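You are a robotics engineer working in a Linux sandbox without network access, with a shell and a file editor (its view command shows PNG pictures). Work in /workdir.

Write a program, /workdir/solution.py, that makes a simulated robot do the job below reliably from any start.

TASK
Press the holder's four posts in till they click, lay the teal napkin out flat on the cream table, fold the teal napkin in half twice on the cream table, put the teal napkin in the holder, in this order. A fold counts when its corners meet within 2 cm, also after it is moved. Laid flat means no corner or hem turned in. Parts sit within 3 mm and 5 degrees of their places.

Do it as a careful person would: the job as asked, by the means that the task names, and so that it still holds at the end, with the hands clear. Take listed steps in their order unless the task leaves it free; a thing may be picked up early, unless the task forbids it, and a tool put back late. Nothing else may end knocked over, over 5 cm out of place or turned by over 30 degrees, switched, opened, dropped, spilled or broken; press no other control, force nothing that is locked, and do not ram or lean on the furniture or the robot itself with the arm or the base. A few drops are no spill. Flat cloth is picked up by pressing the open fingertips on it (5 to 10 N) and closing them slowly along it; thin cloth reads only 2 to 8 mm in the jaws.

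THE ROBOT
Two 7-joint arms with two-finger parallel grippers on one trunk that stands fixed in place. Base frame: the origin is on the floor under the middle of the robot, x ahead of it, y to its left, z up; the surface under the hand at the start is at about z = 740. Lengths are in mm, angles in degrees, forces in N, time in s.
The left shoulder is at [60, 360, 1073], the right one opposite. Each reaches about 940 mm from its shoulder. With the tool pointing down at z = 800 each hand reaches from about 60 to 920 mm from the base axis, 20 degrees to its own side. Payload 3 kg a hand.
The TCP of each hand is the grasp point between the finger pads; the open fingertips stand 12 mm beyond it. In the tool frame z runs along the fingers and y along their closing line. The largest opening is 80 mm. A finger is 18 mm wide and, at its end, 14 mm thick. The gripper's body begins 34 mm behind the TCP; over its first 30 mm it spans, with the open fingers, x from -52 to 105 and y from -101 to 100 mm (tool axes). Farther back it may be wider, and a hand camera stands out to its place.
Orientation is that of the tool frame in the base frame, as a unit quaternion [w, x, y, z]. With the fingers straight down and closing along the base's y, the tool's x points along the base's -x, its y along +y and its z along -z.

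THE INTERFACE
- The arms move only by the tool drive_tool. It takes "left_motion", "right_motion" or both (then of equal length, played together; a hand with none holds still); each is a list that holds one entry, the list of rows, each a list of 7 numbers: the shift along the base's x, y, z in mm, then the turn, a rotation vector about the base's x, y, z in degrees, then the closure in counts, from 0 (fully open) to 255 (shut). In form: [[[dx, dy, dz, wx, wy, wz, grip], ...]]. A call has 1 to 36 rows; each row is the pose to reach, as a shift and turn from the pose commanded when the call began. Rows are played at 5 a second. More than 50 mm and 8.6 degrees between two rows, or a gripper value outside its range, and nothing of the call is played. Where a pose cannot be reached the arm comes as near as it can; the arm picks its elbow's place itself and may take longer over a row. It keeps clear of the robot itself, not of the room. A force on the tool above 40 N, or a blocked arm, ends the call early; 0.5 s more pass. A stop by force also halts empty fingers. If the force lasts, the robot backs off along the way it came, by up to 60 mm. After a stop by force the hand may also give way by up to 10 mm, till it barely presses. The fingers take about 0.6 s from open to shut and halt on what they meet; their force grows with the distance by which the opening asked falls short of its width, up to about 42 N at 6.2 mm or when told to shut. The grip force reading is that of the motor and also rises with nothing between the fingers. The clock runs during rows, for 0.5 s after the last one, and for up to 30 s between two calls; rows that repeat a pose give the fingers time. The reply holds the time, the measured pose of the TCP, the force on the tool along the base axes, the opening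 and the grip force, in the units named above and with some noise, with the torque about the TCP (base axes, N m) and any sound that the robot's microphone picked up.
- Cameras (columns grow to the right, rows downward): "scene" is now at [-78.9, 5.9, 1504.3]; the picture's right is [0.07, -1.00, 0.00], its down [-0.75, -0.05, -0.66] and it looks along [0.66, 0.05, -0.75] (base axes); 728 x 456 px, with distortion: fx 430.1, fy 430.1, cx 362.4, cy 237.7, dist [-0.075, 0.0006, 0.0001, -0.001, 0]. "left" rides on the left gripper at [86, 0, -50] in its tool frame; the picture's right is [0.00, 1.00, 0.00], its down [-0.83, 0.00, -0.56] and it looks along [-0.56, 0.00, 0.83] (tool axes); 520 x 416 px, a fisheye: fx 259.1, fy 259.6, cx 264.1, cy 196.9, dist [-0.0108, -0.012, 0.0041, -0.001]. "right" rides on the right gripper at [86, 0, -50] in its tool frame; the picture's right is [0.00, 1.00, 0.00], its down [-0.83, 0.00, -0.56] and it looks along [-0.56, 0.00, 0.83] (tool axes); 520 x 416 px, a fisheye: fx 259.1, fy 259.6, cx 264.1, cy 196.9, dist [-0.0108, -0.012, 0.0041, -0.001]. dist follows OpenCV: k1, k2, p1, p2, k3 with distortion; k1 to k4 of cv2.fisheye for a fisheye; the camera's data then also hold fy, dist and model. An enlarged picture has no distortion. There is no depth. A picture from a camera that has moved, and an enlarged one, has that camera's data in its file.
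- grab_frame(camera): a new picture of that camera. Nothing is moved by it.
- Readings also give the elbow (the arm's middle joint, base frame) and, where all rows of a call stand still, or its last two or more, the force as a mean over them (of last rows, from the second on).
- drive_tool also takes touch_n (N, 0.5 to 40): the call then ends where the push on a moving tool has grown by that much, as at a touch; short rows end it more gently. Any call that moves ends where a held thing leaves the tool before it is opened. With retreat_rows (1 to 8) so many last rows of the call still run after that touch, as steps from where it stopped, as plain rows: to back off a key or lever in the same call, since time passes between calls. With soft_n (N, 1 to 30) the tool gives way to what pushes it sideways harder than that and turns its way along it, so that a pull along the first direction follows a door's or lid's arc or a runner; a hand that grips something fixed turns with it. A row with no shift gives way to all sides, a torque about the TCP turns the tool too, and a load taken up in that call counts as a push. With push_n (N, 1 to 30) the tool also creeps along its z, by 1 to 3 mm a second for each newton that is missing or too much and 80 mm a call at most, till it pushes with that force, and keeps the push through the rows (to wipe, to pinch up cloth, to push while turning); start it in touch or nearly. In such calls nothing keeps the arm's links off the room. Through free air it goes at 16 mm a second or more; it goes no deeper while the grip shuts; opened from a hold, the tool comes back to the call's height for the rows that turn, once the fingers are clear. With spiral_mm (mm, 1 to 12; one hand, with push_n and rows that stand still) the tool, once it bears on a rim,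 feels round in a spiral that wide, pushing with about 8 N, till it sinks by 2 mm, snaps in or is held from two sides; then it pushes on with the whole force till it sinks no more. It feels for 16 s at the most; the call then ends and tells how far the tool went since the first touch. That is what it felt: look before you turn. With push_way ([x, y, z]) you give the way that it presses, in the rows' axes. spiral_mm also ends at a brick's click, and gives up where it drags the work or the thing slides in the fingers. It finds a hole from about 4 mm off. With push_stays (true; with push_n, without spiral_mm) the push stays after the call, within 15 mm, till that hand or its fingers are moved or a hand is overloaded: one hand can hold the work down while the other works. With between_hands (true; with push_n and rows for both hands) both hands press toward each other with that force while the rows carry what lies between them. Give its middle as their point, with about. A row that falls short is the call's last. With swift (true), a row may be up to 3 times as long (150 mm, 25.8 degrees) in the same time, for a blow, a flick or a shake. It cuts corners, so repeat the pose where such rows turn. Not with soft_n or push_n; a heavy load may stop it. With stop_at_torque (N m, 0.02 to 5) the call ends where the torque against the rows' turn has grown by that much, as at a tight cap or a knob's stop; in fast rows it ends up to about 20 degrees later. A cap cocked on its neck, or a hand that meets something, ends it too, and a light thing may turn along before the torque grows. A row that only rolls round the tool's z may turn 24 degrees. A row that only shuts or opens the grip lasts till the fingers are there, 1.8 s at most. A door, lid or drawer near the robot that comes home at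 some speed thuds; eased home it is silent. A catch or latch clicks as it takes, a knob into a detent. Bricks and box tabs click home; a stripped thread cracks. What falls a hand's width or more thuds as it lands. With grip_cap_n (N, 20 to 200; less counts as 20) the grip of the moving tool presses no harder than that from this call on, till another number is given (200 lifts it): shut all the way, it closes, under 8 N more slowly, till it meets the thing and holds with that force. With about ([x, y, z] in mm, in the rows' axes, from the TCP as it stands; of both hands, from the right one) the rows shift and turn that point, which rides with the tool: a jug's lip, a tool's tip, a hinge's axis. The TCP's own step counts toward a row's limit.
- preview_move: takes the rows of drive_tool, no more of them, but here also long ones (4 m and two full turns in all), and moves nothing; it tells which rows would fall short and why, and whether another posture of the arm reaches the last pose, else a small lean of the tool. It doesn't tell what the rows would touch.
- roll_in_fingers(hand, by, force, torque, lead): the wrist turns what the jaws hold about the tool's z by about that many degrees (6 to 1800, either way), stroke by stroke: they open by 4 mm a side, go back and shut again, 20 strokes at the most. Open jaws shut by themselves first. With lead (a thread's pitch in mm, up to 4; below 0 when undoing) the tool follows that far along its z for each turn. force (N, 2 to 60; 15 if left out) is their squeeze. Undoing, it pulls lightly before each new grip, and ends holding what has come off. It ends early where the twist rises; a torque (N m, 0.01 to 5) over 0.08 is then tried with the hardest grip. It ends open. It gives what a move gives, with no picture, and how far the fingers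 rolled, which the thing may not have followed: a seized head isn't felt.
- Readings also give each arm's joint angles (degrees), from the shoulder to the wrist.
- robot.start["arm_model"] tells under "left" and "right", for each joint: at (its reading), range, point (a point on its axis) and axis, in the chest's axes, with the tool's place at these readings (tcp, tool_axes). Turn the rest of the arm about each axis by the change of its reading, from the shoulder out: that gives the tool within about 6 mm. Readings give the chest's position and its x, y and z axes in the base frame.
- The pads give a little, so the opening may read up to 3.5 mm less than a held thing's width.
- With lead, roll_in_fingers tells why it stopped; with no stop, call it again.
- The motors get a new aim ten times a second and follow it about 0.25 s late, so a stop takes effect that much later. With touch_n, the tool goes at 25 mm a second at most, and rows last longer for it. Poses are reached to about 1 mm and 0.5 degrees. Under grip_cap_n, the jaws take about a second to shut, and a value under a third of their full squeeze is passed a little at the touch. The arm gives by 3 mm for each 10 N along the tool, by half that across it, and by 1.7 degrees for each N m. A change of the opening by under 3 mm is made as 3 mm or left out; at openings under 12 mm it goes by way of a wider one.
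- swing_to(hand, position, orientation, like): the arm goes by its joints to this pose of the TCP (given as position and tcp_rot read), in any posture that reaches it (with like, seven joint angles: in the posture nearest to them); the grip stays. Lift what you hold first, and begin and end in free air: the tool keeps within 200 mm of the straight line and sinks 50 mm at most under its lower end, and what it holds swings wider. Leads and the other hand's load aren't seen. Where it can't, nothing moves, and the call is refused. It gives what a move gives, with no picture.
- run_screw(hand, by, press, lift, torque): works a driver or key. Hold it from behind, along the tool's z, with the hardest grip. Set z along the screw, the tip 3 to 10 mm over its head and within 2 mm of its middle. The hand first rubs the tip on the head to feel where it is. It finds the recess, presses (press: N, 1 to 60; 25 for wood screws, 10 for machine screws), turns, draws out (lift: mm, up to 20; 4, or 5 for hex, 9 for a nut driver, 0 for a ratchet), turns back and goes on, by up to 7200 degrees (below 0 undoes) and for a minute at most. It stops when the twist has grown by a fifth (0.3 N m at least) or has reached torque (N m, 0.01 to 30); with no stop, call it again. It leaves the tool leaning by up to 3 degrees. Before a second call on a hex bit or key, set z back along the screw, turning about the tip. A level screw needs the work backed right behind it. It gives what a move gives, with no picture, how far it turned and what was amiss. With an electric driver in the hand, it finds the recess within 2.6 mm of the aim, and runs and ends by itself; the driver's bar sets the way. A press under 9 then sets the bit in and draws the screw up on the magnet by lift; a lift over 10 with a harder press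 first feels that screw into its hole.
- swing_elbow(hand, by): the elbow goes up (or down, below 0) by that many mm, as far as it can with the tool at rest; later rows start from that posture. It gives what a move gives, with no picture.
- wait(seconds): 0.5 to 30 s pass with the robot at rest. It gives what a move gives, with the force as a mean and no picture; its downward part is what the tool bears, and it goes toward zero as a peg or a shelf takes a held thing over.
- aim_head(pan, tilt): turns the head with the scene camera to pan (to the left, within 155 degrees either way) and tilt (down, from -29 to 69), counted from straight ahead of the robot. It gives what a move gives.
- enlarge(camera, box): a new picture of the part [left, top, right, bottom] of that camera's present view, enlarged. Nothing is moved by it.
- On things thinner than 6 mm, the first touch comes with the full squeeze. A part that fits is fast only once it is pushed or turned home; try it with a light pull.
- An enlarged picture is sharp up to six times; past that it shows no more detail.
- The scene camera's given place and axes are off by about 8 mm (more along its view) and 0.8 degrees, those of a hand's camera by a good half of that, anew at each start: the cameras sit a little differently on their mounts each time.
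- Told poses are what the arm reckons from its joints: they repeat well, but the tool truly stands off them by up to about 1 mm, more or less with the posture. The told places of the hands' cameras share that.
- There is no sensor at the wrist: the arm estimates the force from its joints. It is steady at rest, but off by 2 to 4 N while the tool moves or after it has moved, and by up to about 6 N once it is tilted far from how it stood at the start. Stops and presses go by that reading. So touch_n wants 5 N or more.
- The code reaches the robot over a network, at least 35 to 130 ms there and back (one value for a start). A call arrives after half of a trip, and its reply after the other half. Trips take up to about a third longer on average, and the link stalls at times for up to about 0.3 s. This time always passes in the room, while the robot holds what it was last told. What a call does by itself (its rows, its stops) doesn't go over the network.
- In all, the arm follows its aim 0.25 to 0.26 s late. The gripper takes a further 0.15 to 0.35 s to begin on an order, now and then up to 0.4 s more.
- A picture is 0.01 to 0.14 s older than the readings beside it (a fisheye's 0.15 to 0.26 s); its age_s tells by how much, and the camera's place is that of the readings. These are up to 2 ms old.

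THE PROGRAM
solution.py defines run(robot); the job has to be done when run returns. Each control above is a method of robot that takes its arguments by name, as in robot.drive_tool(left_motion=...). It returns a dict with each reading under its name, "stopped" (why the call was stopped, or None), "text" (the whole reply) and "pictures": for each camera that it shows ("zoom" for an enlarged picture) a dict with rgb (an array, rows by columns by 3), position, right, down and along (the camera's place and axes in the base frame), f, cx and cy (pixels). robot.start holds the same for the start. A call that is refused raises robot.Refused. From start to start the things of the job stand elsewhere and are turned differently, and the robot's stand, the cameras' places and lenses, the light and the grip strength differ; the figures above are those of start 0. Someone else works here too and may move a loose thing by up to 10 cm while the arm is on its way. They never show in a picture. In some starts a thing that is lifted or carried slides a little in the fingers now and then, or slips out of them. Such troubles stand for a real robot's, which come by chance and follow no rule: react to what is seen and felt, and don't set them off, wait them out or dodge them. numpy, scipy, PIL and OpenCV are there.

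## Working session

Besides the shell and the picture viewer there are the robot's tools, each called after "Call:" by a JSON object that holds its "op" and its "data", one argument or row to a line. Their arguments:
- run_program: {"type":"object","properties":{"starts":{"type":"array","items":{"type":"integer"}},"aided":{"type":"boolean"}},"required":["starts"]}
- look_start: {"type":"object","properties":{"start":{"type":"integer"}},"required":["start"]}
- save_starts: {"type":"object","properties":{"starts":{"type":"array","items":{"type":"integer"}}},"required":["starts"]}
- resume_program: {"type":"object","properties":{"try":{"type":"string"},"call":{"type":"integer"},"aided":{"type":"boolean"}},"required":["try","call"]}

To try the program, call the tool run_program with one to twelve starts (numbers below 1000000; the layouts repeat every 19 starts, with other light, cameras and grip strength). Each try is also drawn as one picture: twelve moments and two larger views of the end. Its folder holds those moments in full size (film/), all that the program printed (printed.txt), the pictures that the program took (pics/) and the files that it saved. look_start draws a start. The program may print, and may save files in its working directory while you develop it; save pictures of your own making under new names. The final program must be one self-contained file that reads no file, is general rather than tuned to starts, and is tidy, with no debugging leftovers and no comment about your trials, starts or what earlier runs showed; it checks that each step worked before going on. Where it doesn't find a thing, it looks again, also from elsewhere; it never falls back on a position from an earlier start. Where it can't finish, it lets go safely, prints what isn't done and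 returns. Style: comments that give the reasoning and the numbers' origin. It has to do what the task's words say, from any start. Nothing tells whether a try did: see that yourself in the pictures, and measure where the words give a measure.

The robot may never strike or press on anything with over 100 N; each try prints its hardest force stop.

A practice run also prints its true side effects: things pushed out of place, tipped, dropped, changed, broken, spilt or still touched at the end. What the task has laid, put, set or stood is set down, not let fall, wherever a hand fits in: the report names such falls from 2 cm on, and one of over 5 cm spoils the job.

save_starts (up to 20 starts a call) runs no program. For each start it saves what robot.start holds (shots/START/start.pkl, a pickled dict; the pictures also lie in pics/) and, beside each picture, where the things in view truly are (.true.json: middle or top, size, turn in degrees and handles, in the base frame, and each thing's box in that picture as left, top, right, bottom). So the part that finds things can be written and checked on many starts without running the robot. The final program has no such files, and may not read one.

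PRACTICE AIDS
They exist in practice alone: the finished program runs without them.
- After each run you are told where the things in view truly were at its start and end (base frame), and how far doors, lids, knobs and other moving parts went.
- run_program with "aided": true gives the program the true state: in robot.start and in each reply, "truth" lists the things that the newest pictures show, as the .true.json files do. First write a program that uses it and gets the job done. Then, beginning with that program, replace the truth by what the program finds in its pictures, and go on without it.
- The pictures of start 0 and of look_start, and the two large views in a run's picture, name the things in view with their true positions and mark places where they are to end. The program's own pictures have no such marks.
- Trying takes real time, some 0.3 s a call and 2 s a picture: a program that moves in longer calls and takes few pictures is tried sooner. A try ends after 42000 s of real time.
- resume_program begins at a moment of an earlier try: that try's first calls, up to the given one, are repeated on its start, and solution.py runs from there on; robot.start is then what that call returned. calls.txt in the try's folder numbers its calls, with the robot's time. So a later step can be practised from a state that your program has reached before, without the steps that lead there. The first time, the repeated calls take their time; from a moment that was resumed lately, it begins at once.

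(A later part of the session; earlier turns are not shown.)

```bash
cd /workdir; for r in runs/153_*; do echo "== $r"; grep -E "posts done|FLAT|#fold_first| misfit|#fold_second|#loaded|left behind|TROUBLE| foot|square up|no middle|lost" $r/log.txt | cut -c1-150; done
```

```text
== runs/153_start84
posts done 311.8
FLAT
 foot 11.0
  #fold_first max 383 [[6, -11, 1], [0, 0, 0], [-377, 3, 3], [-369, -4, 2]]
 misfit 10
  left behind 0.0
  #fold_second max 31 [[0, 0, 0], [6, -8, 0], [-25, -3, 0], [-17, -11, 1]]
  #loaded max 32 [[-2, -4, 1], [0, 0, 0], [-31, 0, 3], [-22, -6, 2]]
== runs/153_start85
posts done 460.2
FLAT
 foot 15.0
  #fold_first max 378 [[2, -5, 5], [0, 0, 0], [378, 2, 0], [376, -9, 2]]
 misfit 7
  left behind 0.0
  #fold_second max 16 [[5, -3, 9], [0, 0, 0], [9, 10, 0], [9, -6, 0]]
  #loaded max 25 [[2, -2, 6], [0, 0, 0], [4, 14, 0], [25, 3, 0]]
FLAT
 foot 13.0
  #fold_first max 375 [[-375, 2, 2], [-368, -31, 1], [-17, -2, 3], [0, 0, 0]]
 misfit 14
  left behind 0.06
  #fold_second max 22 [[0, 0, 0], [9, -10, 5], [20, -2, 0], [-1, -7, 0]]
== runs/153_start86
posts done 823.4
FLAT
 foot 11.0
  #fold_first max 375 [[371, -16, 2], [1, -11, 9], [0, 0, 0], [375, -2, 0]]
 misfit 11
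  left behind 0.01
  #fold_second max 17 [[0, 0, 0], [-6, -5, 11], [-16, 3, 0], [-15, -3, 0]]
  #loaded max 28 [[0, 0, 0], [-19, -11, 10], [-28, -4, 0], [-22, -4, 0]]
== runs/153_start87
posts done 361.2
FLAT
 foot 15.0
  #fold_first max 376 [[1, -12, 1], [0, 0, 0], [376, 0, 0], [375, -9, 2]]
 misfit 10
  left behind 0.03
  #fold_second max 10 [[0, 0, 3], [-6, 7, 1], [-4, 9, 1], [0, 0, 0]]
  #loaded max 20 [[-16, -2, 3], [-16, 7, 1], [-13, 15, 1], [0, 0, 0]]
== runs/153_start88
posts done 204.8
FLAT
 foot 13.0
  #fold_first max 376 [[0, 0, 0], [376, -3, 0], [341, -40, 1], [7, -7, 1]]
 misfit 4
  left behind 0.0
  #fold_second max 48 [[0, 0, 0], [17, -4, 7], [44, -19, 7], [3, -5, 7]]
  #loaded max 45 [[0, 0, 0], [42, 15, 4], [31, 4, 2], [10, 1, 1]]
FLAT
 foot 15.0
  #fold_first max 378 [[-3, -11, 1], [-369, -12, 10], [-378, 2, 3], [0, 0, 0]]
 misfit 8
  left behind 0.71
== runs/153_start89
posts done 537.2
FLAT
 foot 11.0
  #fold_first max 378 [[0, 0, 0], [378, 0, 0], [374, 1, 0], [2, -7, 1]]
 misfit 11
  left behind 0.63
FLAT
 foot 13.0
== runs/153_start90
posts done 298.0
  lost {'left': <[ 879.6  286.2 1123.2] yaw 0 lean [56.1 -0.4]>, 'right': <[ 879.4   -6.6 1123.5] yaw 1 lean [56.1 -0.1]>} [0.7, 2.2]
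FLAT
 foot 11.0
  #fold_first max 377 [[0, 0, 0], [377, -4, 0], [374, -19, 1], [3, -8, 1]]
 misfit 9
  left behind 0.88
  left behind 0.47
FLAT
 foot 15.0
  #fold_first max 376 [[0, 0, 0], [375, -5, 0], [375, -20, 1], [3, -15, 1]]
 misfit 7
  left behind 0.0
  #fold_second max 29 [[-17, 23, 1], [0, 0, 0], [1, 18, 1], [-8, 16, 6]]
  #loaded max 20 [[0, 0, 0], [6, 2, 0], [19, 5, 0], [8, -4, 3]]
== runs/153_start91
posts done 265.5
FLAT
 foot 15.0
  #fold_first max 376 [[0, 0, 0], [374, -3, 0], [368, -12, 1], [-1, -24, 8]]
 misfit 7
  left behind 0.75
== runs/153_start92
posts done 231.9
FLAT
 foot 15.0
  #fold_first max 375 [[0, 0, 0], [17, -20, 1], [375, -16, 1], [375, 3, 4]]
 misfit 13
  left behind 0.0
  #fold_second max 31 [[0, 0, 0], [22, -21, 3], [22, 2, 0], [6, 1, 0]]
  #loaded max 35 [[-33, -12, 1], [-11, -33, 2], [0, 0, 0], [-30, -7, 0]]
== runs/153_start93
posts done 439.9
FLAT
 foot 11.0
  #fold_first max 381 [[0, 0, 0], [-376, 4, 0], [-370, -3, 1], [4, -11, 1]]
 misfit 11
  left behind 0.0
  #fold_second max 11 [[0, 0, 0], [-3, 4, 1], [3, 2, 3], [8, 2, 0]]
  #loaded max 20 [[0, 0, 0], [-10, 0, 0], [-8, -7, 1], [10, 1, 0]]
== runs/153_start94
posts done 359.6
FLAT
 foot 13.0
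  #fold_first max 376 [[0, 0, 0], [-5, -25, 1], [-367, -23, 1], [-376, -3, 0]]
 misfit 17
  left behind 0.0
  #fold_second max 54 [[0, 0, 0], [5, -31, 0], [26, 19, 0], [2, 17, 0]]
  #loaded max 48 [[-17, 40, 1], [0, 0, 0], [-5, 42, 2], [-18, 44, 2]]
FLAT
 foot 13.0
  #fold_first max 376 [[-376, 5, 2], [-376, -12, 5], [0, -14, 2], [0, 0, 0]]
 misfit 8
  left behind 0.0
  #fold_second max 15 [[-5, 10, 3], [1, -3, 6], [0, 0, 0], [-4, 3, 1]]
== runs/153_start95
posts done 318.3
FLAT
 foot 11.0
  #fold_first max 377 [[373, -13, 2], [3, -2, 1], [0, 0, 0], [377, 3, 0]]
 misfit 15
  left behind 0.96
  left behind 0.96
  left behind 0.9
```

```bash
cd /workdir; for r in runs/153_*; do echo "== $r"; grep -E "#fold_first| middle |@held|@down|@loose|@tight|@hang|#fold_second|#loaded|left behind" $r/log.txt | awk '/#fold_first/{f=1} f{print} /#loaded/{f=0}' | cut -c1-150; done
```

```text
== runs/153_start84
  #fold_first max 383 [[6, -11, 1], [0, 0, 0], [-377, 3, 3], [-369, -4, 2]]
  middle [[196, -15], [190, -4], [-186, -2], [-178, -9]]
  @held 159 [3.2, 1.8] [[172, 4, -30], [170, 8, -30], [-165, 10, -27], [-154, 5, -29]]
  left behind 0.0
  @down 158 [3.2, 1.8] [[-147, 13, -21], [-142, 7, -21], [-171, 10, -19], [-162, 2, -18]]
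  @loose 158 [18.2, 17.7] [[-143, 15, -16], [-137, 7, -16], [-168, 12, -16], [-160, 4, -15]]
  #fold_second max 31 [[0, 0, 0], [6, -8, 0], [-25, -3, 0], [-17, -11, 1]]
  @tight 159 [2.8, 1.8] [[-144, 16, -17], [-140, 8, -17], [-171, 12, -17], [-162, 4, -15]]
  @hang 159 [2.8, 1.8] [[-3, 2, -180], [-3, 15, -178], [-23, 11, -180], [-18, 3, -168]]
  @down 158 [2.8, 1.8] [[-144, 7, -22], [-142, 12, -24], [-173, 12, -20], [-164, 6, -20]]
  #loaded max 32 [[-2, -4, 1], [0, 0, 0], [-31, 0, 3], [-22, -6, 2]]
== runs/153_start85
  #fold_first max 378 [[2, -5, 5], [0, 0, 0], [378, 2, 0], [376, -9, 2]]
  middle [[-185, -8], [-187, -3], [191, -2], [189, -13]]
  @held 159 [3.4, 1.7] [[-166, 2, -24], [-168, 7, -29], [169, 12, -29], [169, 1, -26]]
  left behind 0.0
  @down 159 [3.4, 1.7] [[-168, 4, -13], [-173, 8, -21], [-164, 17, -21], [-164, 2, -21]]
  @loose 159 [17.7, 17.9] [[-165, 7, -8], [-170, 10, -17], [-161, 20, -17], [-161, 4, -17]]
  #fold_second max 16 [[5, -3, 9], [0, 0, 0], [9, 10, 0], [9, -6, 0]]
  @tight 159 [3.4, 1.7] [[-170, 5, -8], [-175, 8, -16], [-167, 19, -17], [-167, 4, -17]]
  @hang 159 [3.4, 1.7] [[-35, 12, -174], [-27, 17, -180], [-18, 24, -182], [-18, 4, -183]]
  @down 160 [3.4, 1.7] [[-173, 8, -18], [-173, 11, -24], [-168, 26, -24], [-149, 13, -24]]
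  #loaded max 25 [[2, -2, 6], [0, 0, 0], [4, 14, 0], [25, 3, 0]]
  #fold_first max 375 [[-375, 2, 2], [-368, -31, 1], [-17, -2, 3], [0, 0, 0]]
  middle [[-184, 0], [-177, -33], [174, -4], [191, -1]]
  @held 159 [2.7, 1.9] [[-164, 12, -28], [-155, -19, -29], [151, 14, -28], [168, 12, -30]]
  left behind 0.06
  @down 160 [2.7, 1.9] [[-173, 9, -20], [-164, -1, -15], [-152, 7, -20], [-174, 2, -20]]
  @loose 160 [17.7, 18.1] [[-167, 10, -16], [-158, 0, -11], [-147, 8, -16], [-168, 3, -16]]
  #fold_second max 22 [[0, 0, 0], [9, -10, 5], [20, -2, 0], [-1, -7, 0]]
  @tight 160 [2.7, 1.7] [[-171, 10, -17], [-154, 5, -13], [-152, 8, -17], [-173, 3, -17]]
  @hang 160 [2.7, 1.7] [[-32, 13, -178], [-27, 10, -157], [-14, 15, -167], [-6, 14, -180]]
  @down 160 [2.7, 1.7] [[-167, 10, -17], [-154, 7, -12], [-136, 20, -23], [-143, 4, -24]]
== runs/153_start86
  #fold_first max 375 [[371, -16, 2], [1, -11, 9], [0, 0, 0], [375, -2, 0]]
  middle [[185, -17], [-185, -12], [-186, -1], [189, -4]]
  @held 159 [4.6, 1.9] [[165, -2, -28], [-164, -2, -21], [-166, 8, -29], [168, 8, -29]]
  left behind 0.01
  @down 158 [4.6, 1.9] [[-160, 5, -21], [-166, 1, -10], [-176, 8, -21], [-175, 2, -21]]
  @loose 158 [17.5, 17.9] [[-154, 5, -16], [-160, 0, -5], [-170, 8, -16], [-169, 2, -16]]
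  #fold_second max 17 [[0, 0, 0], [-6, -5, 11], [-16, 3, 0], [-15, -3, 0]]
  @tight 158 [3.4, 2.7] [[-155, 5, -17], [-161, 1, -6], [-171, 9, -17], [-170, 3, -17]]
  @hang 159 [3.4, 2.7] [[-29, 5, -168], [-43, -1, -164], [-37, 8, -178], [-35, 5, -176]]
  @down 157 [3.4, 2.7] [[-144, 15, -24], [-164, 5, -14], [-172, 13, -24], [-167, 12, -24]]
  #loaded max 28 [[0, 0, 0], [-19, -11, 10], [-28, -4, 0], [-22, -4, 0]]
== runs/153_start87
  #fold_first max 376 [[1, -12, 1], [0, 0, 0], [376, 0, 0], [375, -9, 2]]
  middle [[-190, -14], [-191, -2], [185, -1], [185, -11]]
  @held 158 [3.4, 2.1] [[-168, -3, -29], [-169, 8, -30], [166, 11, -30], [167, 2, -28]]
  left behind 0.03
  @down 158 [3.4, 2.1] [[-164, 3, -19], [-170, 10, -21], [-169, 12, -21], [-164, 3, -22]]
  @loose 159 [17.7, 18.2] [[-160, 4, -14], [-166, 11, -16], [-164, 13, -16], [-160, 4, -17]]
  #fold_second max 10 [[0, 0, 3], [-6, 7, 1], [-4, 9, 1], [0, 0, 0]]
  @tight 158 [4.2, 2.1] [[-162, 5, -17], [-168, 12, -19], [-167, 14, -19], [-162, 5, -20]]
  @hang 159 [3.1, 2.1] [[-25, -1, -173], [-25, 9, -177], [-14, 16, -178], [-13, -6, -182]]
  @down 158 [3.1, 2.1] [[-168, 6, -22], [-167, 15, -24], [-165, 23, -24], [-152, 8, -25]]
  #loaded max 20 [[-16, -2, 3], [-16, 7, 1], [-13, 15, 1], [0, 0, 0]]
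== runs/153_start88
  #fold_first max 376 [[0, 0, 0], [376, -3, 0], [341, -40, 1], [7, -7, 1]]
  middle [[-191, 2], [185, -3], [150, -40], [-183, -5]]
  @held 159 [2.2, 1.8] [[-164, 17, -31], [166, 8, -31], [131, -26, -30], [-157, 11, -30]]
  left behind 0.0
  @down 159 [2.2, 1.6] [[-164, 12, -22], [-150, 8, -12], [-123, -7, -12], [-163, 8, -10]]
  @loose 160 [18.4, 17.6] [[-163, 10, -13], [-146, 6, -6], [-118, -9, -6], [-160, 5, -6]]
  #fold_second max 48 [[0, 0, 0], [17, -4, 7], [44, -19, 7], [3, -5, 7]]
  @tight 159 [3.2, 2.0] [[-164, 10, -16], [-147, 8, -7], [-120, -7, -8], [-162, 5, -6]]
  @hang 160 [3.2, 2.0] [[-40, 0, -181], [-35, 9, -150], [-27, -8, -162], [-37, 6, -164]]
  @down 158 [3.2, 2.0] [[-172, 10, -24], [-128, 24, -21], [-141, 13, -22], [-161, 10, -23]]
  #loaded max 45 [[0, 0, 0], [42, 15, 4], [31, 4, 2], [10, 1, 1]]
  #fold_first max 378 [[-3, -11, 1], [-369, -12, 10], [-378, 2, 3], [0, 0, 0]]
  middle [[187, -12], [-179, -13], [-188, 1], [190, -1]]
  @held 159 [2.2, 2.0] [[167, 5, -29], [-157, 1, -20], [-167, 16, -28], [172, 10, -31]]
  left behind 0.71
== runs/153_start89
  #fold_first max 378 [[0, 0, 0], [378, 0, 0], [374, 1, 0], [2, -7, 1]]
  middle [[-193, -9], [184, -9], [181, -7], [-191, -15]]
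  @held 159 [1.8, 1.8] [[-179, -11, -30], [181, -13, -30], [164, 12, -30], [-167, -10, -29]]
  left behind 0.63
  @down 252 [1.8, 1.9] [[-359, -325, -16], [-356, 48, -16], [9, 11, -17], [-4, -279, -17]]
== runs/153_start90
  #fold_first max 377 [[0, 0, 0], [377, -4, 0], [374, -19, 1], [3, -8, 1]]
  middle [[-191, 3], [186, -2], [183, -17], [-188, -6]]
  @held 159 [2.2, 2.2] [[-177, 7, -30], [176, 0, -30], [163, 6, -30], [-165, 4, -29]]
  left behind 0.88
  middle [[-171, 9], [165, -2], [164, 0], [-163, 4]]
  @held 158 [2.2, 2.5] [[-165, 24, -31], [156, 5, -31], [146, 13, -31], [-161, 19, -30]]
  left behind 0.47
  @down 264 [2.2, 1.8] [[5, -277, -17], [6, 13, -16], [-353, 67, -16], [-364, -302, -16]]
  @held 260 [2.2, 2.2] [[365, -323, -30], [359, 50, -30], [-4, 9, -26], [-3, -268, -28]]
  @hang 289 [2.2, 2.2] [[-5, -330, -357], [19, 32, -347], [0, 13, -23], [-10, -294, -26]]
  @down 266 [2.2, 2.2] [[-18, -319, -14], [-14, 49, -14], [0, 14, -14], [-3, -281, -14]]
  #fold_first max 376 [[0, 0, 0], [375, -5, 0], [375, -20, 1], [3, -15, 1]]
  middle [[-190, 3], [185, -2], [185, -17], [-187, -12]]
  @held 159 [4.3, 1.8] [[-169, 7, -30], [166, 9, -30], [165, -2, -29], [-166, -7, -29]]
  left behind 0.0
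  @down 159 [4.7, 1.8] [[-176, 7, -21], [-160, -15, -22], [-159, 3, -21], [-167, 0, -16]]
  @loose 160 [17.6, 17.6] [[-172, 6, -17], [-155, -16, -18], [-154, 2, -17], [-163, -1, -12]]
  #fold_second max 29 [[-17, 23, 1], [0, 0, 0], [1, 18, 1], [-8, 16, 6]]
  @tight 159 [3.2, 1.8] [[-176, 5, -16], [-160, -14, -17], [-158, 4, -16], [-167, -2, -12]]
  @hang 159 [3.2, 1.8] [[-24, -1, -184], [-15, 1, -180], [-17, 4, -179], [-27, -5, -171]]
  @down 159 [3.2, 1.8] [[-178, 6, -24], [-170, 8, -24], [-157, 10, -24], [-172, 0, -21]]
  #loaded max 20 [[0, 0, 0], [6, 2, 0], [19, 5, 0], [8, -4, 3]]
== runs/153_start91
  #fold_first max 376 [[0, 0, 0], [374, -3, 0], [368, -12, 1], [-1, -24, 8]]
  middle [[-186, 5], [188, 2], [181, -7], [-187, -19]]
  @held 158 [1.9, 1.9] [[-173, 9, -30], [183, 1, -30], [168, 6, -29], [-165, -7, -23]]
  left behind 0.75
  middle [[-173, 5], [172, 4], [158, 4], [-164, -7]]
== runs/153_start92
  #fold_first max 375 [[0, 0, 0], [17, -20, 1], [375, -16, 1], [375, 3, 4]]
  middle [[-186, -6], [-169, -26], [188, -19], [188, 0]]
  @held 159 [2.5, 2.0] [[-167, 12, -29], [-148, -9, -29], [169, -2, -28], [171, 9, -25]]
  left behind 0.0
  @down 160 [2.5, 2.0] [[-173, 14, -20], [-151, -6, -19], [-155, 14, -21], [-167, 15, -21]]
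  @loose 160 [17.5, 18.0] [[-166, 14, -17], [-144, -7, -14], [-144, 16, -17], [-160, 15, -17]]
  #fold_second max 31 [[0, 0, 0], [22, -21, 3], [22, 2, 0], [6, 1, 0]]
  @tight 160 [4.5, 2.5] [[-169, 15, -18], [-148, -6, -16], [-150, 17, -18], [-165, 16, -18]]
  @hang 160 [3.0, 2.0] [[-43, 12, -175], [-31, -3, -156], [-25, 18, -165], [-24, 21, -177]]
  @down 160 [3.0, 2.0] [[-166, 23, -24], [-146, 1, -23], [-133, 33, -25], [-163, 28, -25]]
  #loaded max 35 [[-33, -12, 1], [-11, -33, 2], [0, 0, 0], [-30, -7, 0]]
== runs/153_start93
  #fold_first max 381 [[0, 0, 0], [-376, 4, 0], [-370, -3, 1], [4, -11, 1]]
  middle [[185, -5], [-192, -1], [-186, -9], [189, -16]]
  @held 159 [3.3, 2.3] [[164, 9, -30], [-170, 6, -30], [-163, 4, -28], [168, 1, -28]]
  left behind 0.0
  @down 160 [3.6, 2.6] [[-165, 2, -21], [-168, 7, -20], [-160, 5, -18], [-159, 2, -21]]
  @loose 160 [17.5, 17.5] [[-161, 1, -18], [-164, 5, -16], [-158, 3, -14], [-153, 3, -18]]
  #fold_second max 11 [[0, 0, 0], [-3, 4, 1], [3, 2, 3], [8, 2, 0]]
  @tight 160 [2.3, 2.3] [[-166, -4, -16], [-168, -5, -15], [-164, -7, -14], [-159, 0, -17]]
  @hang 160 [2.3, 2.3] [[-19, 5, -180], [-27, 8, -178], [-28, 9, -170], [-16, 1, -178]]
  @down 161 [2.0, 2.3] [[-159, 6, -24], [-170, 6, -24], [-168, 0, -23], [-149, 7, -24]]
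  #loaded max 20 [[0, 0, 0], [-10, 0, 0], [-8, -7, 1], [10, 1, 0]]
== runs/153_start94
  #fold_first max 376 [[0, 0, 0], [-5, -25, 1], [-367, -23, 1], [-376, -3, 0]]
  middle [[191, 2], [185, -24], [-176, -21], [-185, -1]]
  @held 157 [2.6, 1.9] [[169, 12, -31], [165, -16, -26], [-152, 1, -30], [-164, 12, -31]]
  left behind 0.0
  @down 157 [2.6, 1.9] [[-174, -7, -21], [-168, -39, -21], [-148, 11, -21], [-171, 9, -21]]
  @loose 158 [17.3, 17.9] [[-172, -10, -17], [-167, -41, -17], [-146, 9, -17], [-170, 7, -17]]
  #fold_second max 54 [[0, 0, 0], [5, -31, 0], [26, 19, 0], [2, 17, 0]]
  @tight 158 [1.9, 1.9] [[-175, -9, -17], [-171, -41, -17], [-150, 8, -17], [-173, 7, -17]]
  @hang 157 [1.9, 1.9] [[-26, -3, -188], [20, -56, -195], [-30, 2, -164], [-27, 5, -179]]
  @down 159 [1.9, 1.9] [[-175, 0, -23], [-158, -40, -24], [-163, 1, -21], [-176, 4, -22]]
  #loaded max 48 [[-17, 40, 1], [0, 0, 0], [-5, 42, 2], [-18, 44, 2]]
  #fold_first max 376 [[-376, 5, 2], [-376, -12, 5], [0, -14, 2], [0, 0, 0]]
  middle [[-189, 2], [-189, -15], [186, -17], [187, -3]]
  @held 159 [3.2, 1.9] [[-169, 9, -27], [-167, -8, -25], [168, -1, -28], [168, 12, -29]]
  left behind 0.0
  @down 160 [3.5, 1.9] [[-171, 9, -17], [-166, -5, -15], [-167, -1, -21], [-171, 2, -20]]
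  @loose 160 [17.6, 17.9] [[-167, 7, -13], [-161, -6, -10], [-162, -3, -16], [-166, 0, -15]]
  #fold_second max 15 [[-5, 10, 3], [1, -3, 6], [0, 0, 0], [-4, 3, 1]]
  @tight 160 [5.8, 1.9] [[-173, 6, -12], [-166, -8, -10], [-168, -4, -16], [-171, -1, -15]]
  @hang 160 [5.4, 1.9] [[-7, 8, -184], [-22, -5, -174], [-5, -5, -182], [-8, -4, -184]]
  @down 160 [3.2, 1.9] [[-175, 12, -23], [-168, -2, -19], [-150, 8, -24], [-169, 2, -24]]
== runs/153_start95
  #fold_first max 377 [[373, -13, 2], [3, -2, 1], [0, 0, 0], [377, 3, 0]]
  middle [[184, -16], [-186, -5], [-189, -3], [188, 0]]
  @held 159 [2.0, 2.0] [[166, 2, -30], [-168, 1, -29], [-180, -2, -31], [176, 3, -31]]
  left behind 0.96
  middle [[155, 8], [-164, 1], [-177, -2], [171, 2]]
  @held 158 [2.0, 2.6] [[160, 4, -31], [-156, 18, -30], [-163, 19, -31], [175, -4, -31]]
  left behind 0.96
  middle [[151, 6], [-167, -6], [-175, -7], [167, 1]]
  @held 158 [2.0, 3.2] [[154, 7, -30], [-156, 14, -29], [-162, 16, -30], [169, -2, -30]]
  left behind 0.9
  @down 265 [1.9, 1.9] [[7, 13, -17], [-5, -279, -16], [-360, -325, -12], [-338, 34, -13]]
```

```bash
cd /workdir; cat /tmp/v3.py; cat /tmp/stack.py; cat /tmp/idx.py
```

```text
# usage: v3.py cols run:idx-or-tags ...   raw pictures
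import pickle,cv2,numpy as np,sys
cols=int(sys.argv[1]); out=[]; W=1560//cols; Hh=W*4//5
for a in sys.argv[2:]:
  r,idx=a.split(':'); S=pickle.load(open(f'/workdir/runs/{r}/seen.pkl','rb'))
  for i in ([int(i) for i in idx.split(',')] if idx[0].isdigit() else [i for i,d in enumerate(S) if d['tag'] in idx.split(',') or d['tag']+d['camera'][0] in idx.split(',')]):
    im=cv2.resize(cv2.imdecode(S[i]['picture']['rgb'],1)[...,::-1],(W,Hh),interpolation=cv2.INTER_AREA); im=(255*(im/255.)**0.7).astype(np.uint8)
    cv2.putText(im,f"{r} {i} {S[i]['tag']} {S[i]['camera'][0]}",(3,14),0,.5,(0,0,255),1); out.append(im)
while len(out)%cols: out.append(out[0]*0)
cv2.imwrite('/workdir/v/a.png',np.vstack([np.hstack(out[k:k+cols]) for k in range(0,len(out),cols)]))
import sys,glob; sys.path.insert(0,'/tmp')
from ld import load
from off import m
import cv2,numpy as np
out=[]
for pat in sys.argv[2:]:
  for r in sorted(glob.glob('/workdir/runs/'+pat)):
    r=r.split('/')[-1]
    try: D=load(r)
    except Exception: continue
    for i,d in enumerate(D):
        if d['tag'] not in sys.argv[1].split(',') or not d['truth']: continue
        C=np.array(d['truth']['own_corners']); mx=max(m.dist(a,b) for a in C for b in C)
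        if mx>70: continue
        v=m.View(d['picture'],d['mount']); ch=m.Chart(C[:,:2].mean(0)+[30,-30],60.,0.5); im=v.sample(ch.grid(C[:,2].min()+2))[...,::-1].copy(); im=(255*(im/255.)**0.8).astype(np.uint8)
        for p in C: cv2.circle(im,tuple(ch.cells(p).astype(int).tolist()),2,(0,0,255),-1)
        cv2.putText(im,f"{r} {i} {mx:.0f}",(3,14),0,.5,(0,0,255),1); out.append(im)
out=out[:24]
while len(out)%6: out.append(out[0]*0)
cv2.imwrite('/workdir/v/a.png',np.vstack([np.hstack(out[k:k+6]) for k in range(0,len(out),6)]))
import sys; sys.path.insert(0,'/tmp')
from ld import load
for r in sys.argv[1:]:
    D=load(r); print(r,' '.join(f"{i}:{d['tag']}{d['camera'][0] if d['camera']!='scene' else ''}" for i,d in enumerate(D) if d['tag'] in('held','hang','down','fold_first','fold_second','loaded')))
```

```bash
cd /workdir; python3 /tmp/v3.py 3 153_start85:top_loaded 153_start86:top_loaded 153_start87:top_loaded 153_start93:top_loaded 153_start90:top_loaded 153_start94:top_loaded 153_start84:top_loaded 153_start92:top_loaded 153_start88:top_loaded
```

```text
(no output)
```

View /workdir/v/a.png

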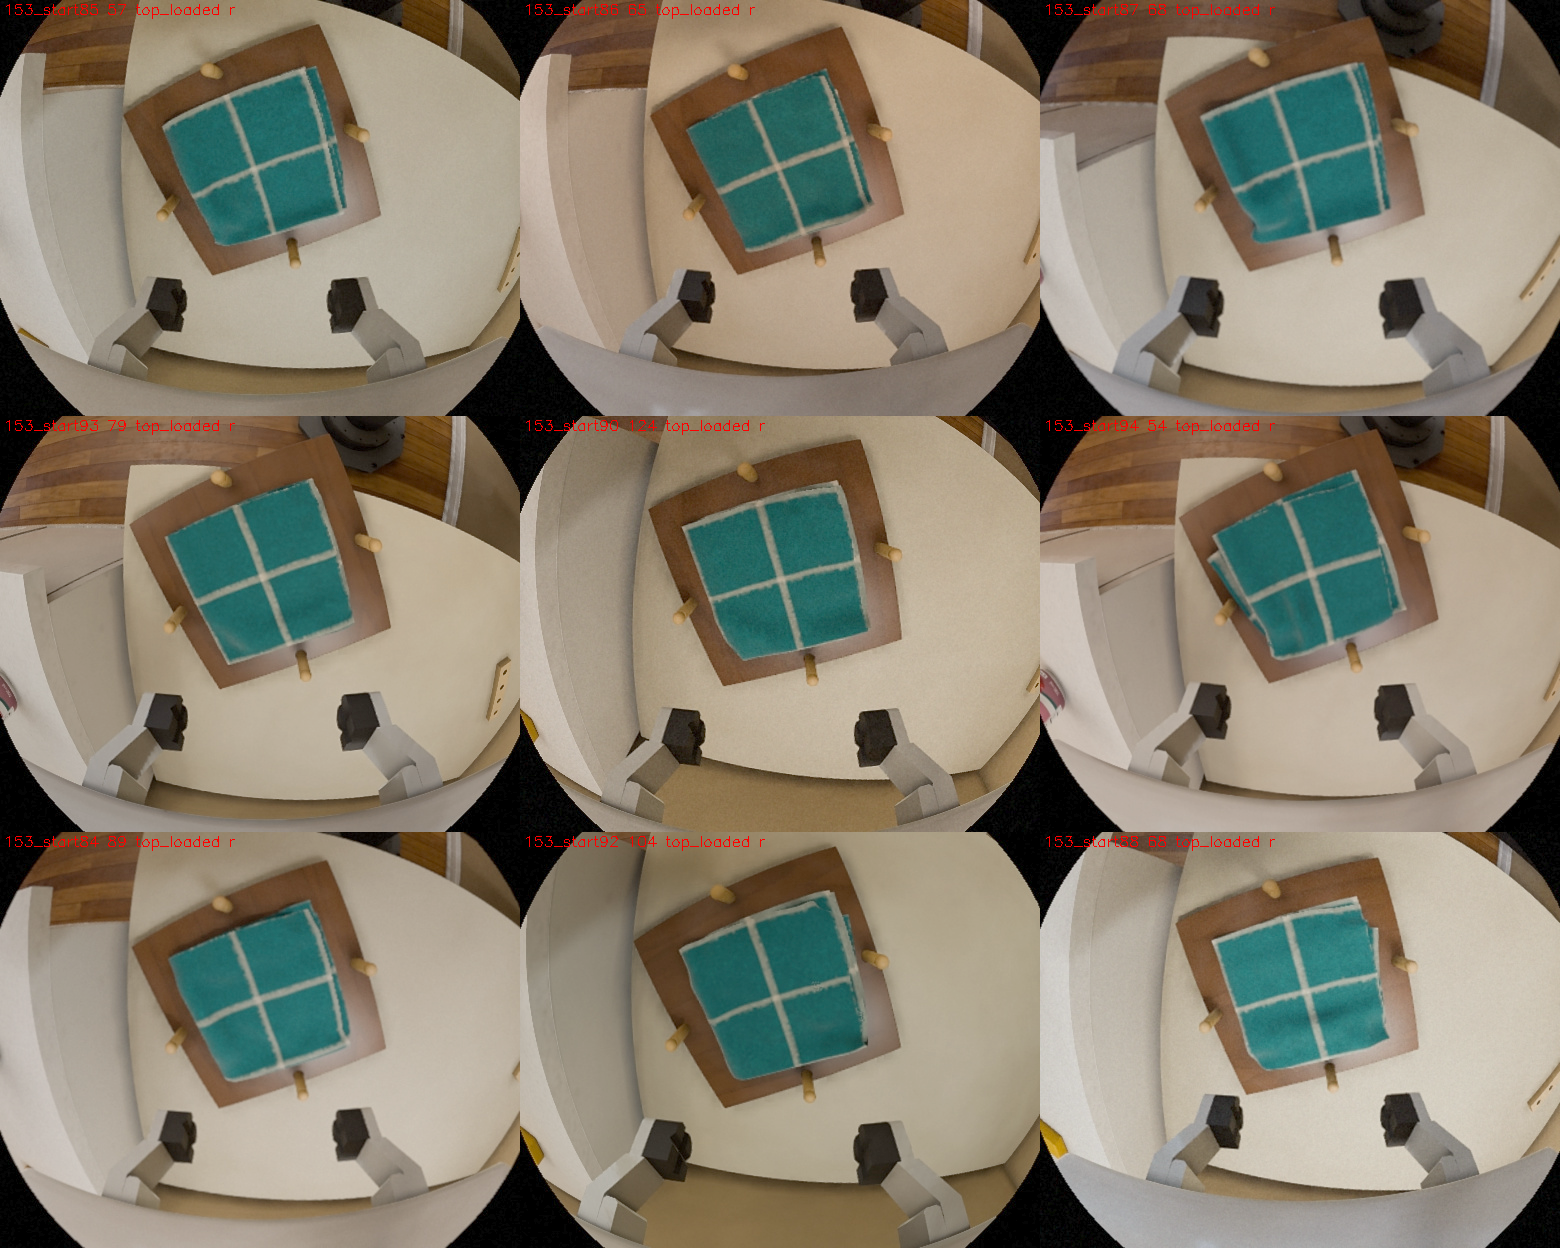

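```bash
cd /workdir; python3 /tmp/idx.py 153_start85 153_start86 153_start87 153_start93 153_start94
```

```text
153_start85 14:downl 15:downr 24:heldl 25:heldr 26:hangl 27:hangr 34:downl 35:downr 38:fold_first 42:heldl 43:heldr 45:downl 46:downr 49:fold_second 52:hangl 53:hangr 54:downl 55:downr 56:loaded 71:downl 72:downr 86:heldl 87:heldr 88:hangl 89:hangr 96:downl 97:downr 100:fold_first 104:heldl 105:heldr 107:downl 108:downr 111:fold_second 114:hangl 115:hangr 116:downl 117:downr
153_start86 22:downl 23:downr 32:heldl 33:heldr 34:hangl 35:hangr 42:downl 43:downr 46:fold_first 50:heldl 51:heldr 53:downl 54:downr 57:fold_second 60:hangl 61:hangr 62:downl 63:downr 64:loaded
153_start87 8:downl 9:downr 19:downl 20:downr 35:heldl 36:heldr 37:hangl 38:hangr 45:downl 46:downr 49:fold_first 53:heldl 54:heldr 56:downl 57:downr 60:fold_second 63:hangl 64:hangr 65:downl 66:downr 67:loaded
153_start93 20:downl 21:downr 36:downl 37:downr 46:heldl 47:heldr 48:hangl 49:hangr 56:downl 57:downr 60:fold_first 64:heldl 65:heldr 67:downl 68:downr 71:fold_second 74:hangl 75:hangr 76:downl 77:downr 78:loaded
153_start94 11:downl 12:downr 21:heldl 22:heldr 23:hangl 24:hangr 31:downl 32:downr 35:fold_first 39:heldl 40:heldr 42:downl 43:downr 46:fold_second 49:hangl 50:hangr 51:downl 52:downr 53:loaded 86:downl 87:downr 96:heldl 97:heldr 98:hangl 99:hangr 106:downl 107:downr 110:fold_first 114:heldl 115:heldr 117:downl 118:downr 121:fold_second 124:hangl 125:hangr 126:downl 127:downr
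```

```bash
cd /workdir; python3 /tmp/v3.py 3 153_start85:45,52,54 153_start86:53,60,62 153_start87:56,63,65; cp v/a.png v/b.png;  python3 /tmp/v3.py 3 153_start85:46,53,55 153_start86:54,61,63 153_start87:57,64,66
```

```text
(no output)
```

View /workdir/v/b.png

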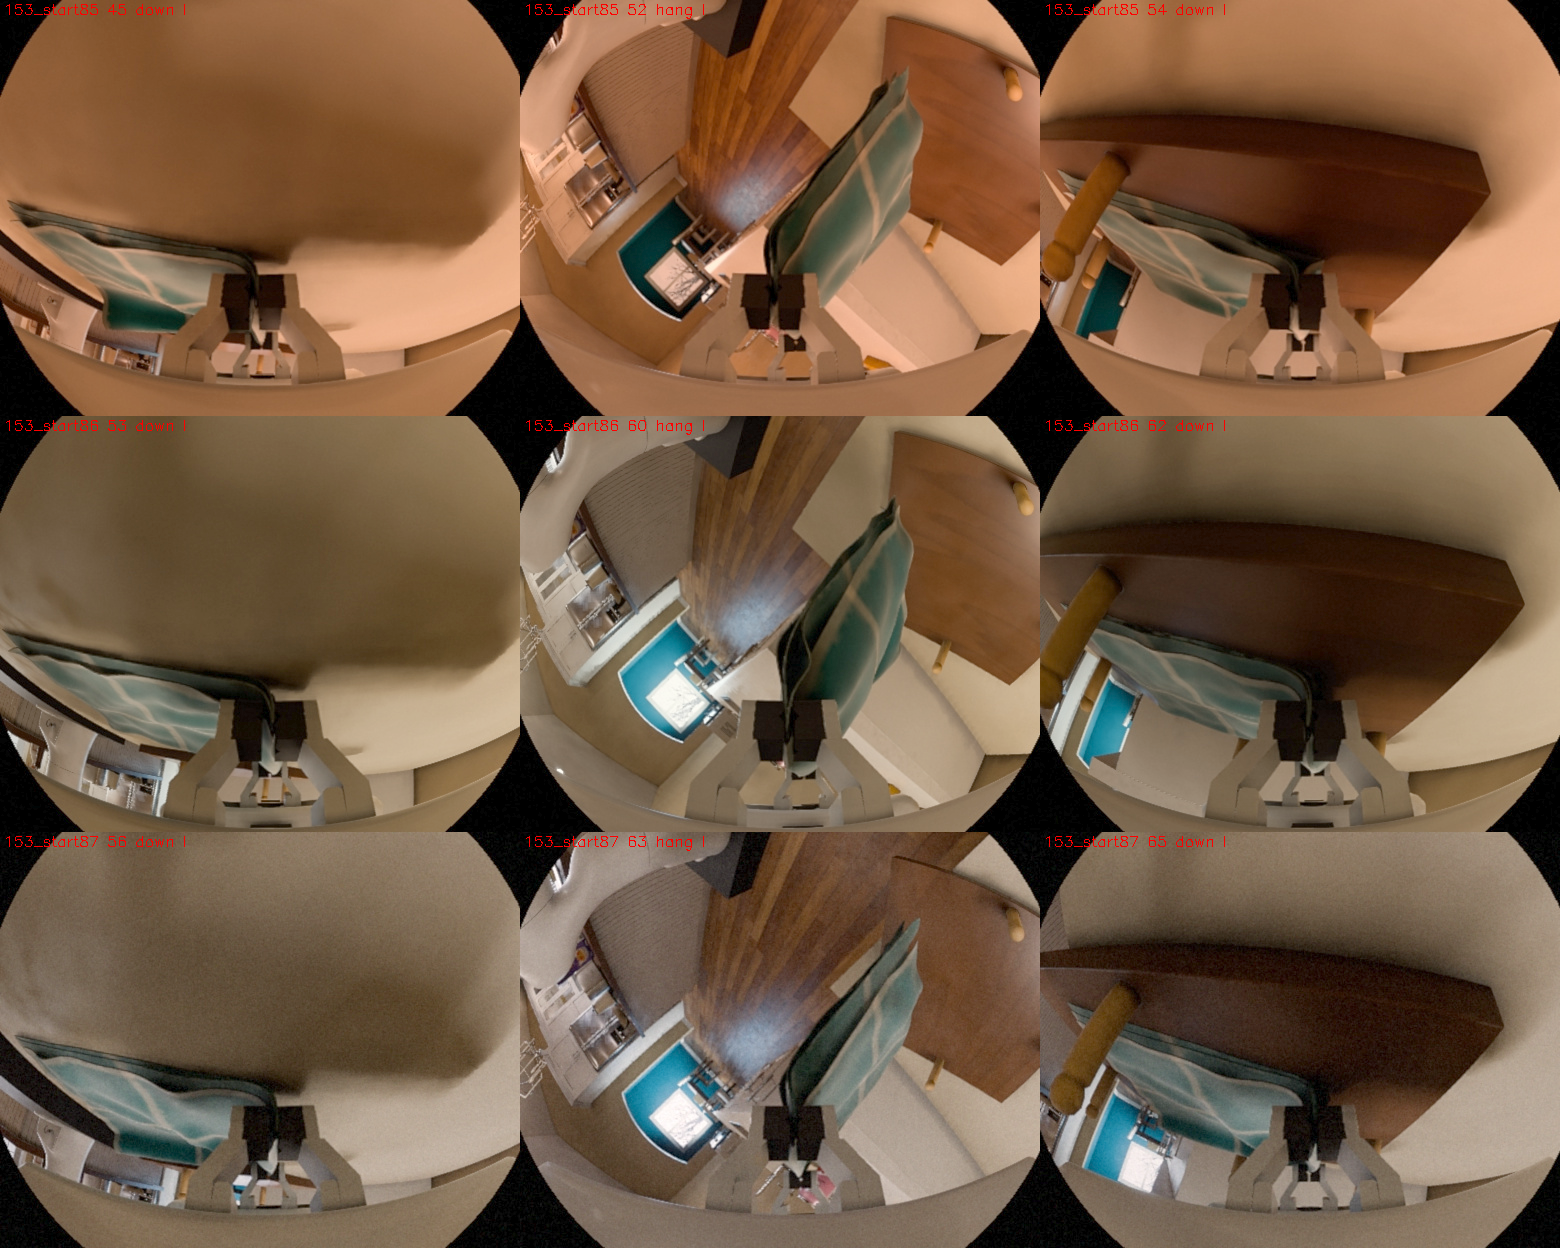

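```bash
cd /workdir; cat /tmp/mid.py /tmp/cor.py /tmp/ld.py; python3 /tmp/idx.py 153_start84 153_start88 153_start89 153_start90 153_start91 153_start92 153_start95
```

```text
import sys; sys.path.insert(0,'/tmp')
from ld import load
import cv2,numpy as np
out=[]
for a in sys.argv[1:]:
    r,i=a.split(':'); D=load(r); i=int(i)   # i: index of fold_first picture
    ks=[next(k for k in range(i,len(D)) if D[k]['tag']==t and D[k]['camera']=='left') for t in ('hover','held','behind')]
    for k,box in zip(ks,((204,90,324,186),(164,150,364,310),(114,90,414,330))):
        im=D[k]['picture']['rgb'][box[1]:box[3],box[0]:box[2],::-1]; im=cv2.resize(im,(260,208),interpolation=cv2.INTER_CUBIC); im=(255*(im/255.)**0.6).astype(np.uint8)
        cv2.putText(im,f"{r[4:]} {k} {D[k]['tag']}",(3,14),0,.5,(0,0,255),1); out.append(im)
while len(out)%6: out.append(out[0]*0)
cv2.imwrite('/workdir/v/a.png',np.vstack([np.hstack(out[k:k+6]) for k in range(0,len(out),6)]))
import sys; sys.path.insert(0,'/tmp')
from ld import load
from off import m
import cv2,numpy as np
out=[]
for a in sys.argv[1:]:
    r,i=a.split(':'); d=load(r)[int(i)]; v=m.View(d['picture'],d['mount']); C=np.array(d['truth']['own_corners'])
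    A=m.heading(35); s=C[:,:2]@A
    for sel in (s<s.mean(),s>s.mean()):
        c=C[sel,:2].mean(0); sg=np.sign((c-C[:,:2].mean(0))@A)
        g=m.level_grid(c-30*sg*A,-m.left_of(A),A,(-30,90),(-60,60)); im=v.sample(g)[...,::-1].copy(); im=(255*(im/255.)**0.8).astype(np.uint8)
        for p in C[sel]:
            q=p[:2]-g[0,0,:2]; cv2.circle(im,(int(2*q@A),int(-2*q@m.left_of(A))),2,(0,0,255),-1)
        cv2.putText(im,f"{r[4:]} {i}",(3,14),0,.5,(0,0,255),1); out.append(im)
while len(out)%6: out.append(out[0]*0)
cv2.imwrite('/workdir/v/a.png',np.vstack([np.hstack(out[k:k+6]) for k in range(0,len(out),6)]))
import pickle,cv2
def load(r):
    D=pickle.load(open(f'/workdir/runs/{r}/seen.pkl','rb'))
    for d in D:
        if d['picture']['rgb'].ndim<3: d['picture']['rgb']=cv2.imdecode(d['picture']['rgb'],1)
    return D
153_start84 46:downl 47:downr 56:heldl 57:heldr 58:hangl 59:hangr 66:downl 67:downr 70:fold_first 74:heldl 75:heldr 77:downl 78:downr 81:fold_second 84:hangl 85:hangr 86:downl 87:downr 88:loaded 100:downl 101:downr
153_start88 14:downl 15:downr 35:heldl 36:heldr 37:hangl 38:hangr 45:downl 46:downr 49:fold_first 53:heldl 54:heldr 56:downl 57:downr 60:fold_second 63:hangl 64:hangr 65:downl 66:downr 67:loaded 78:downl 79:downr 93:heldl 94:heldr 95:hangl 96:hangr 103:downl 104:downr 107:fold_first 111:heldl 112:heldr
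153_start89 14:downl 15:downr 36:downl 37:downr 46:downl 47:downr 56:heldl 57:heldr 58:hangl 59:hangr 66:downl 67:downr 70:fold_first 74:heldl 75:heldr 91:downl 92:downr
153_start90 32:downl 33:downr 42:heldl 43:heldr 44:hangl 45:hangr 52:downl 53:downr 56:fold_first 60:heldl 61:heldr 67:heldl 68:heldr 81:downl 82:downr 91:heldl 92:heldr 93:hangl 94:hangr 101:downl 102:downr 105:fold_first 109:heldl 110:heldr 112:downl 113:downr 116:fold_second 119:hangl 120:hangr 121:downl 122:downr 123:loaded
153_start91 70:downl 71:downr 83:heldl 84:heldr 85:hangl 86:hangr 93:downl 94:downr 97:fold_first 101:heldl 102:heldr
153_start92 22:downl 23:downr 30:downl 31:downr 47:downl 48:downr 61:downl 62:downr 71:heldl 72:heldr 73:hangl 74:hangr 81:downl 82:downr 85:fold_first 89:heldl 90:heldr 92:downl 93:downr 96:fold_second 99:hangl 100:hangr 101:downl 102:downr 103:loaded
153_start95 9:downl 10:downr 25:downl 26:downr 35:heldl 36:heldr 37:hangl 38:hangr 45:downl 46:downr 49:fold_first 53:heldl 54:heldr 60:heldl 61:heldr 67:heldl 68:heldr 96:downl 97:downr
```

```bash
cd /workdir; A="153_start88:107 153_start89:70 153_start90:56 153_start91:97 153_start95:49 153_start84:70 153_start85:38 153_start86:46 153_start87:49 153_start90:105 153_start93:60 153_start94:110"; python3 /tmp/mid.py $A; cp v/a.png v/b.png; python3 /tmp/v3.py 4 $A 153_start85:100 153_start88:49 153_start92:85 153_start94:35
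```

```text
(no output)
```

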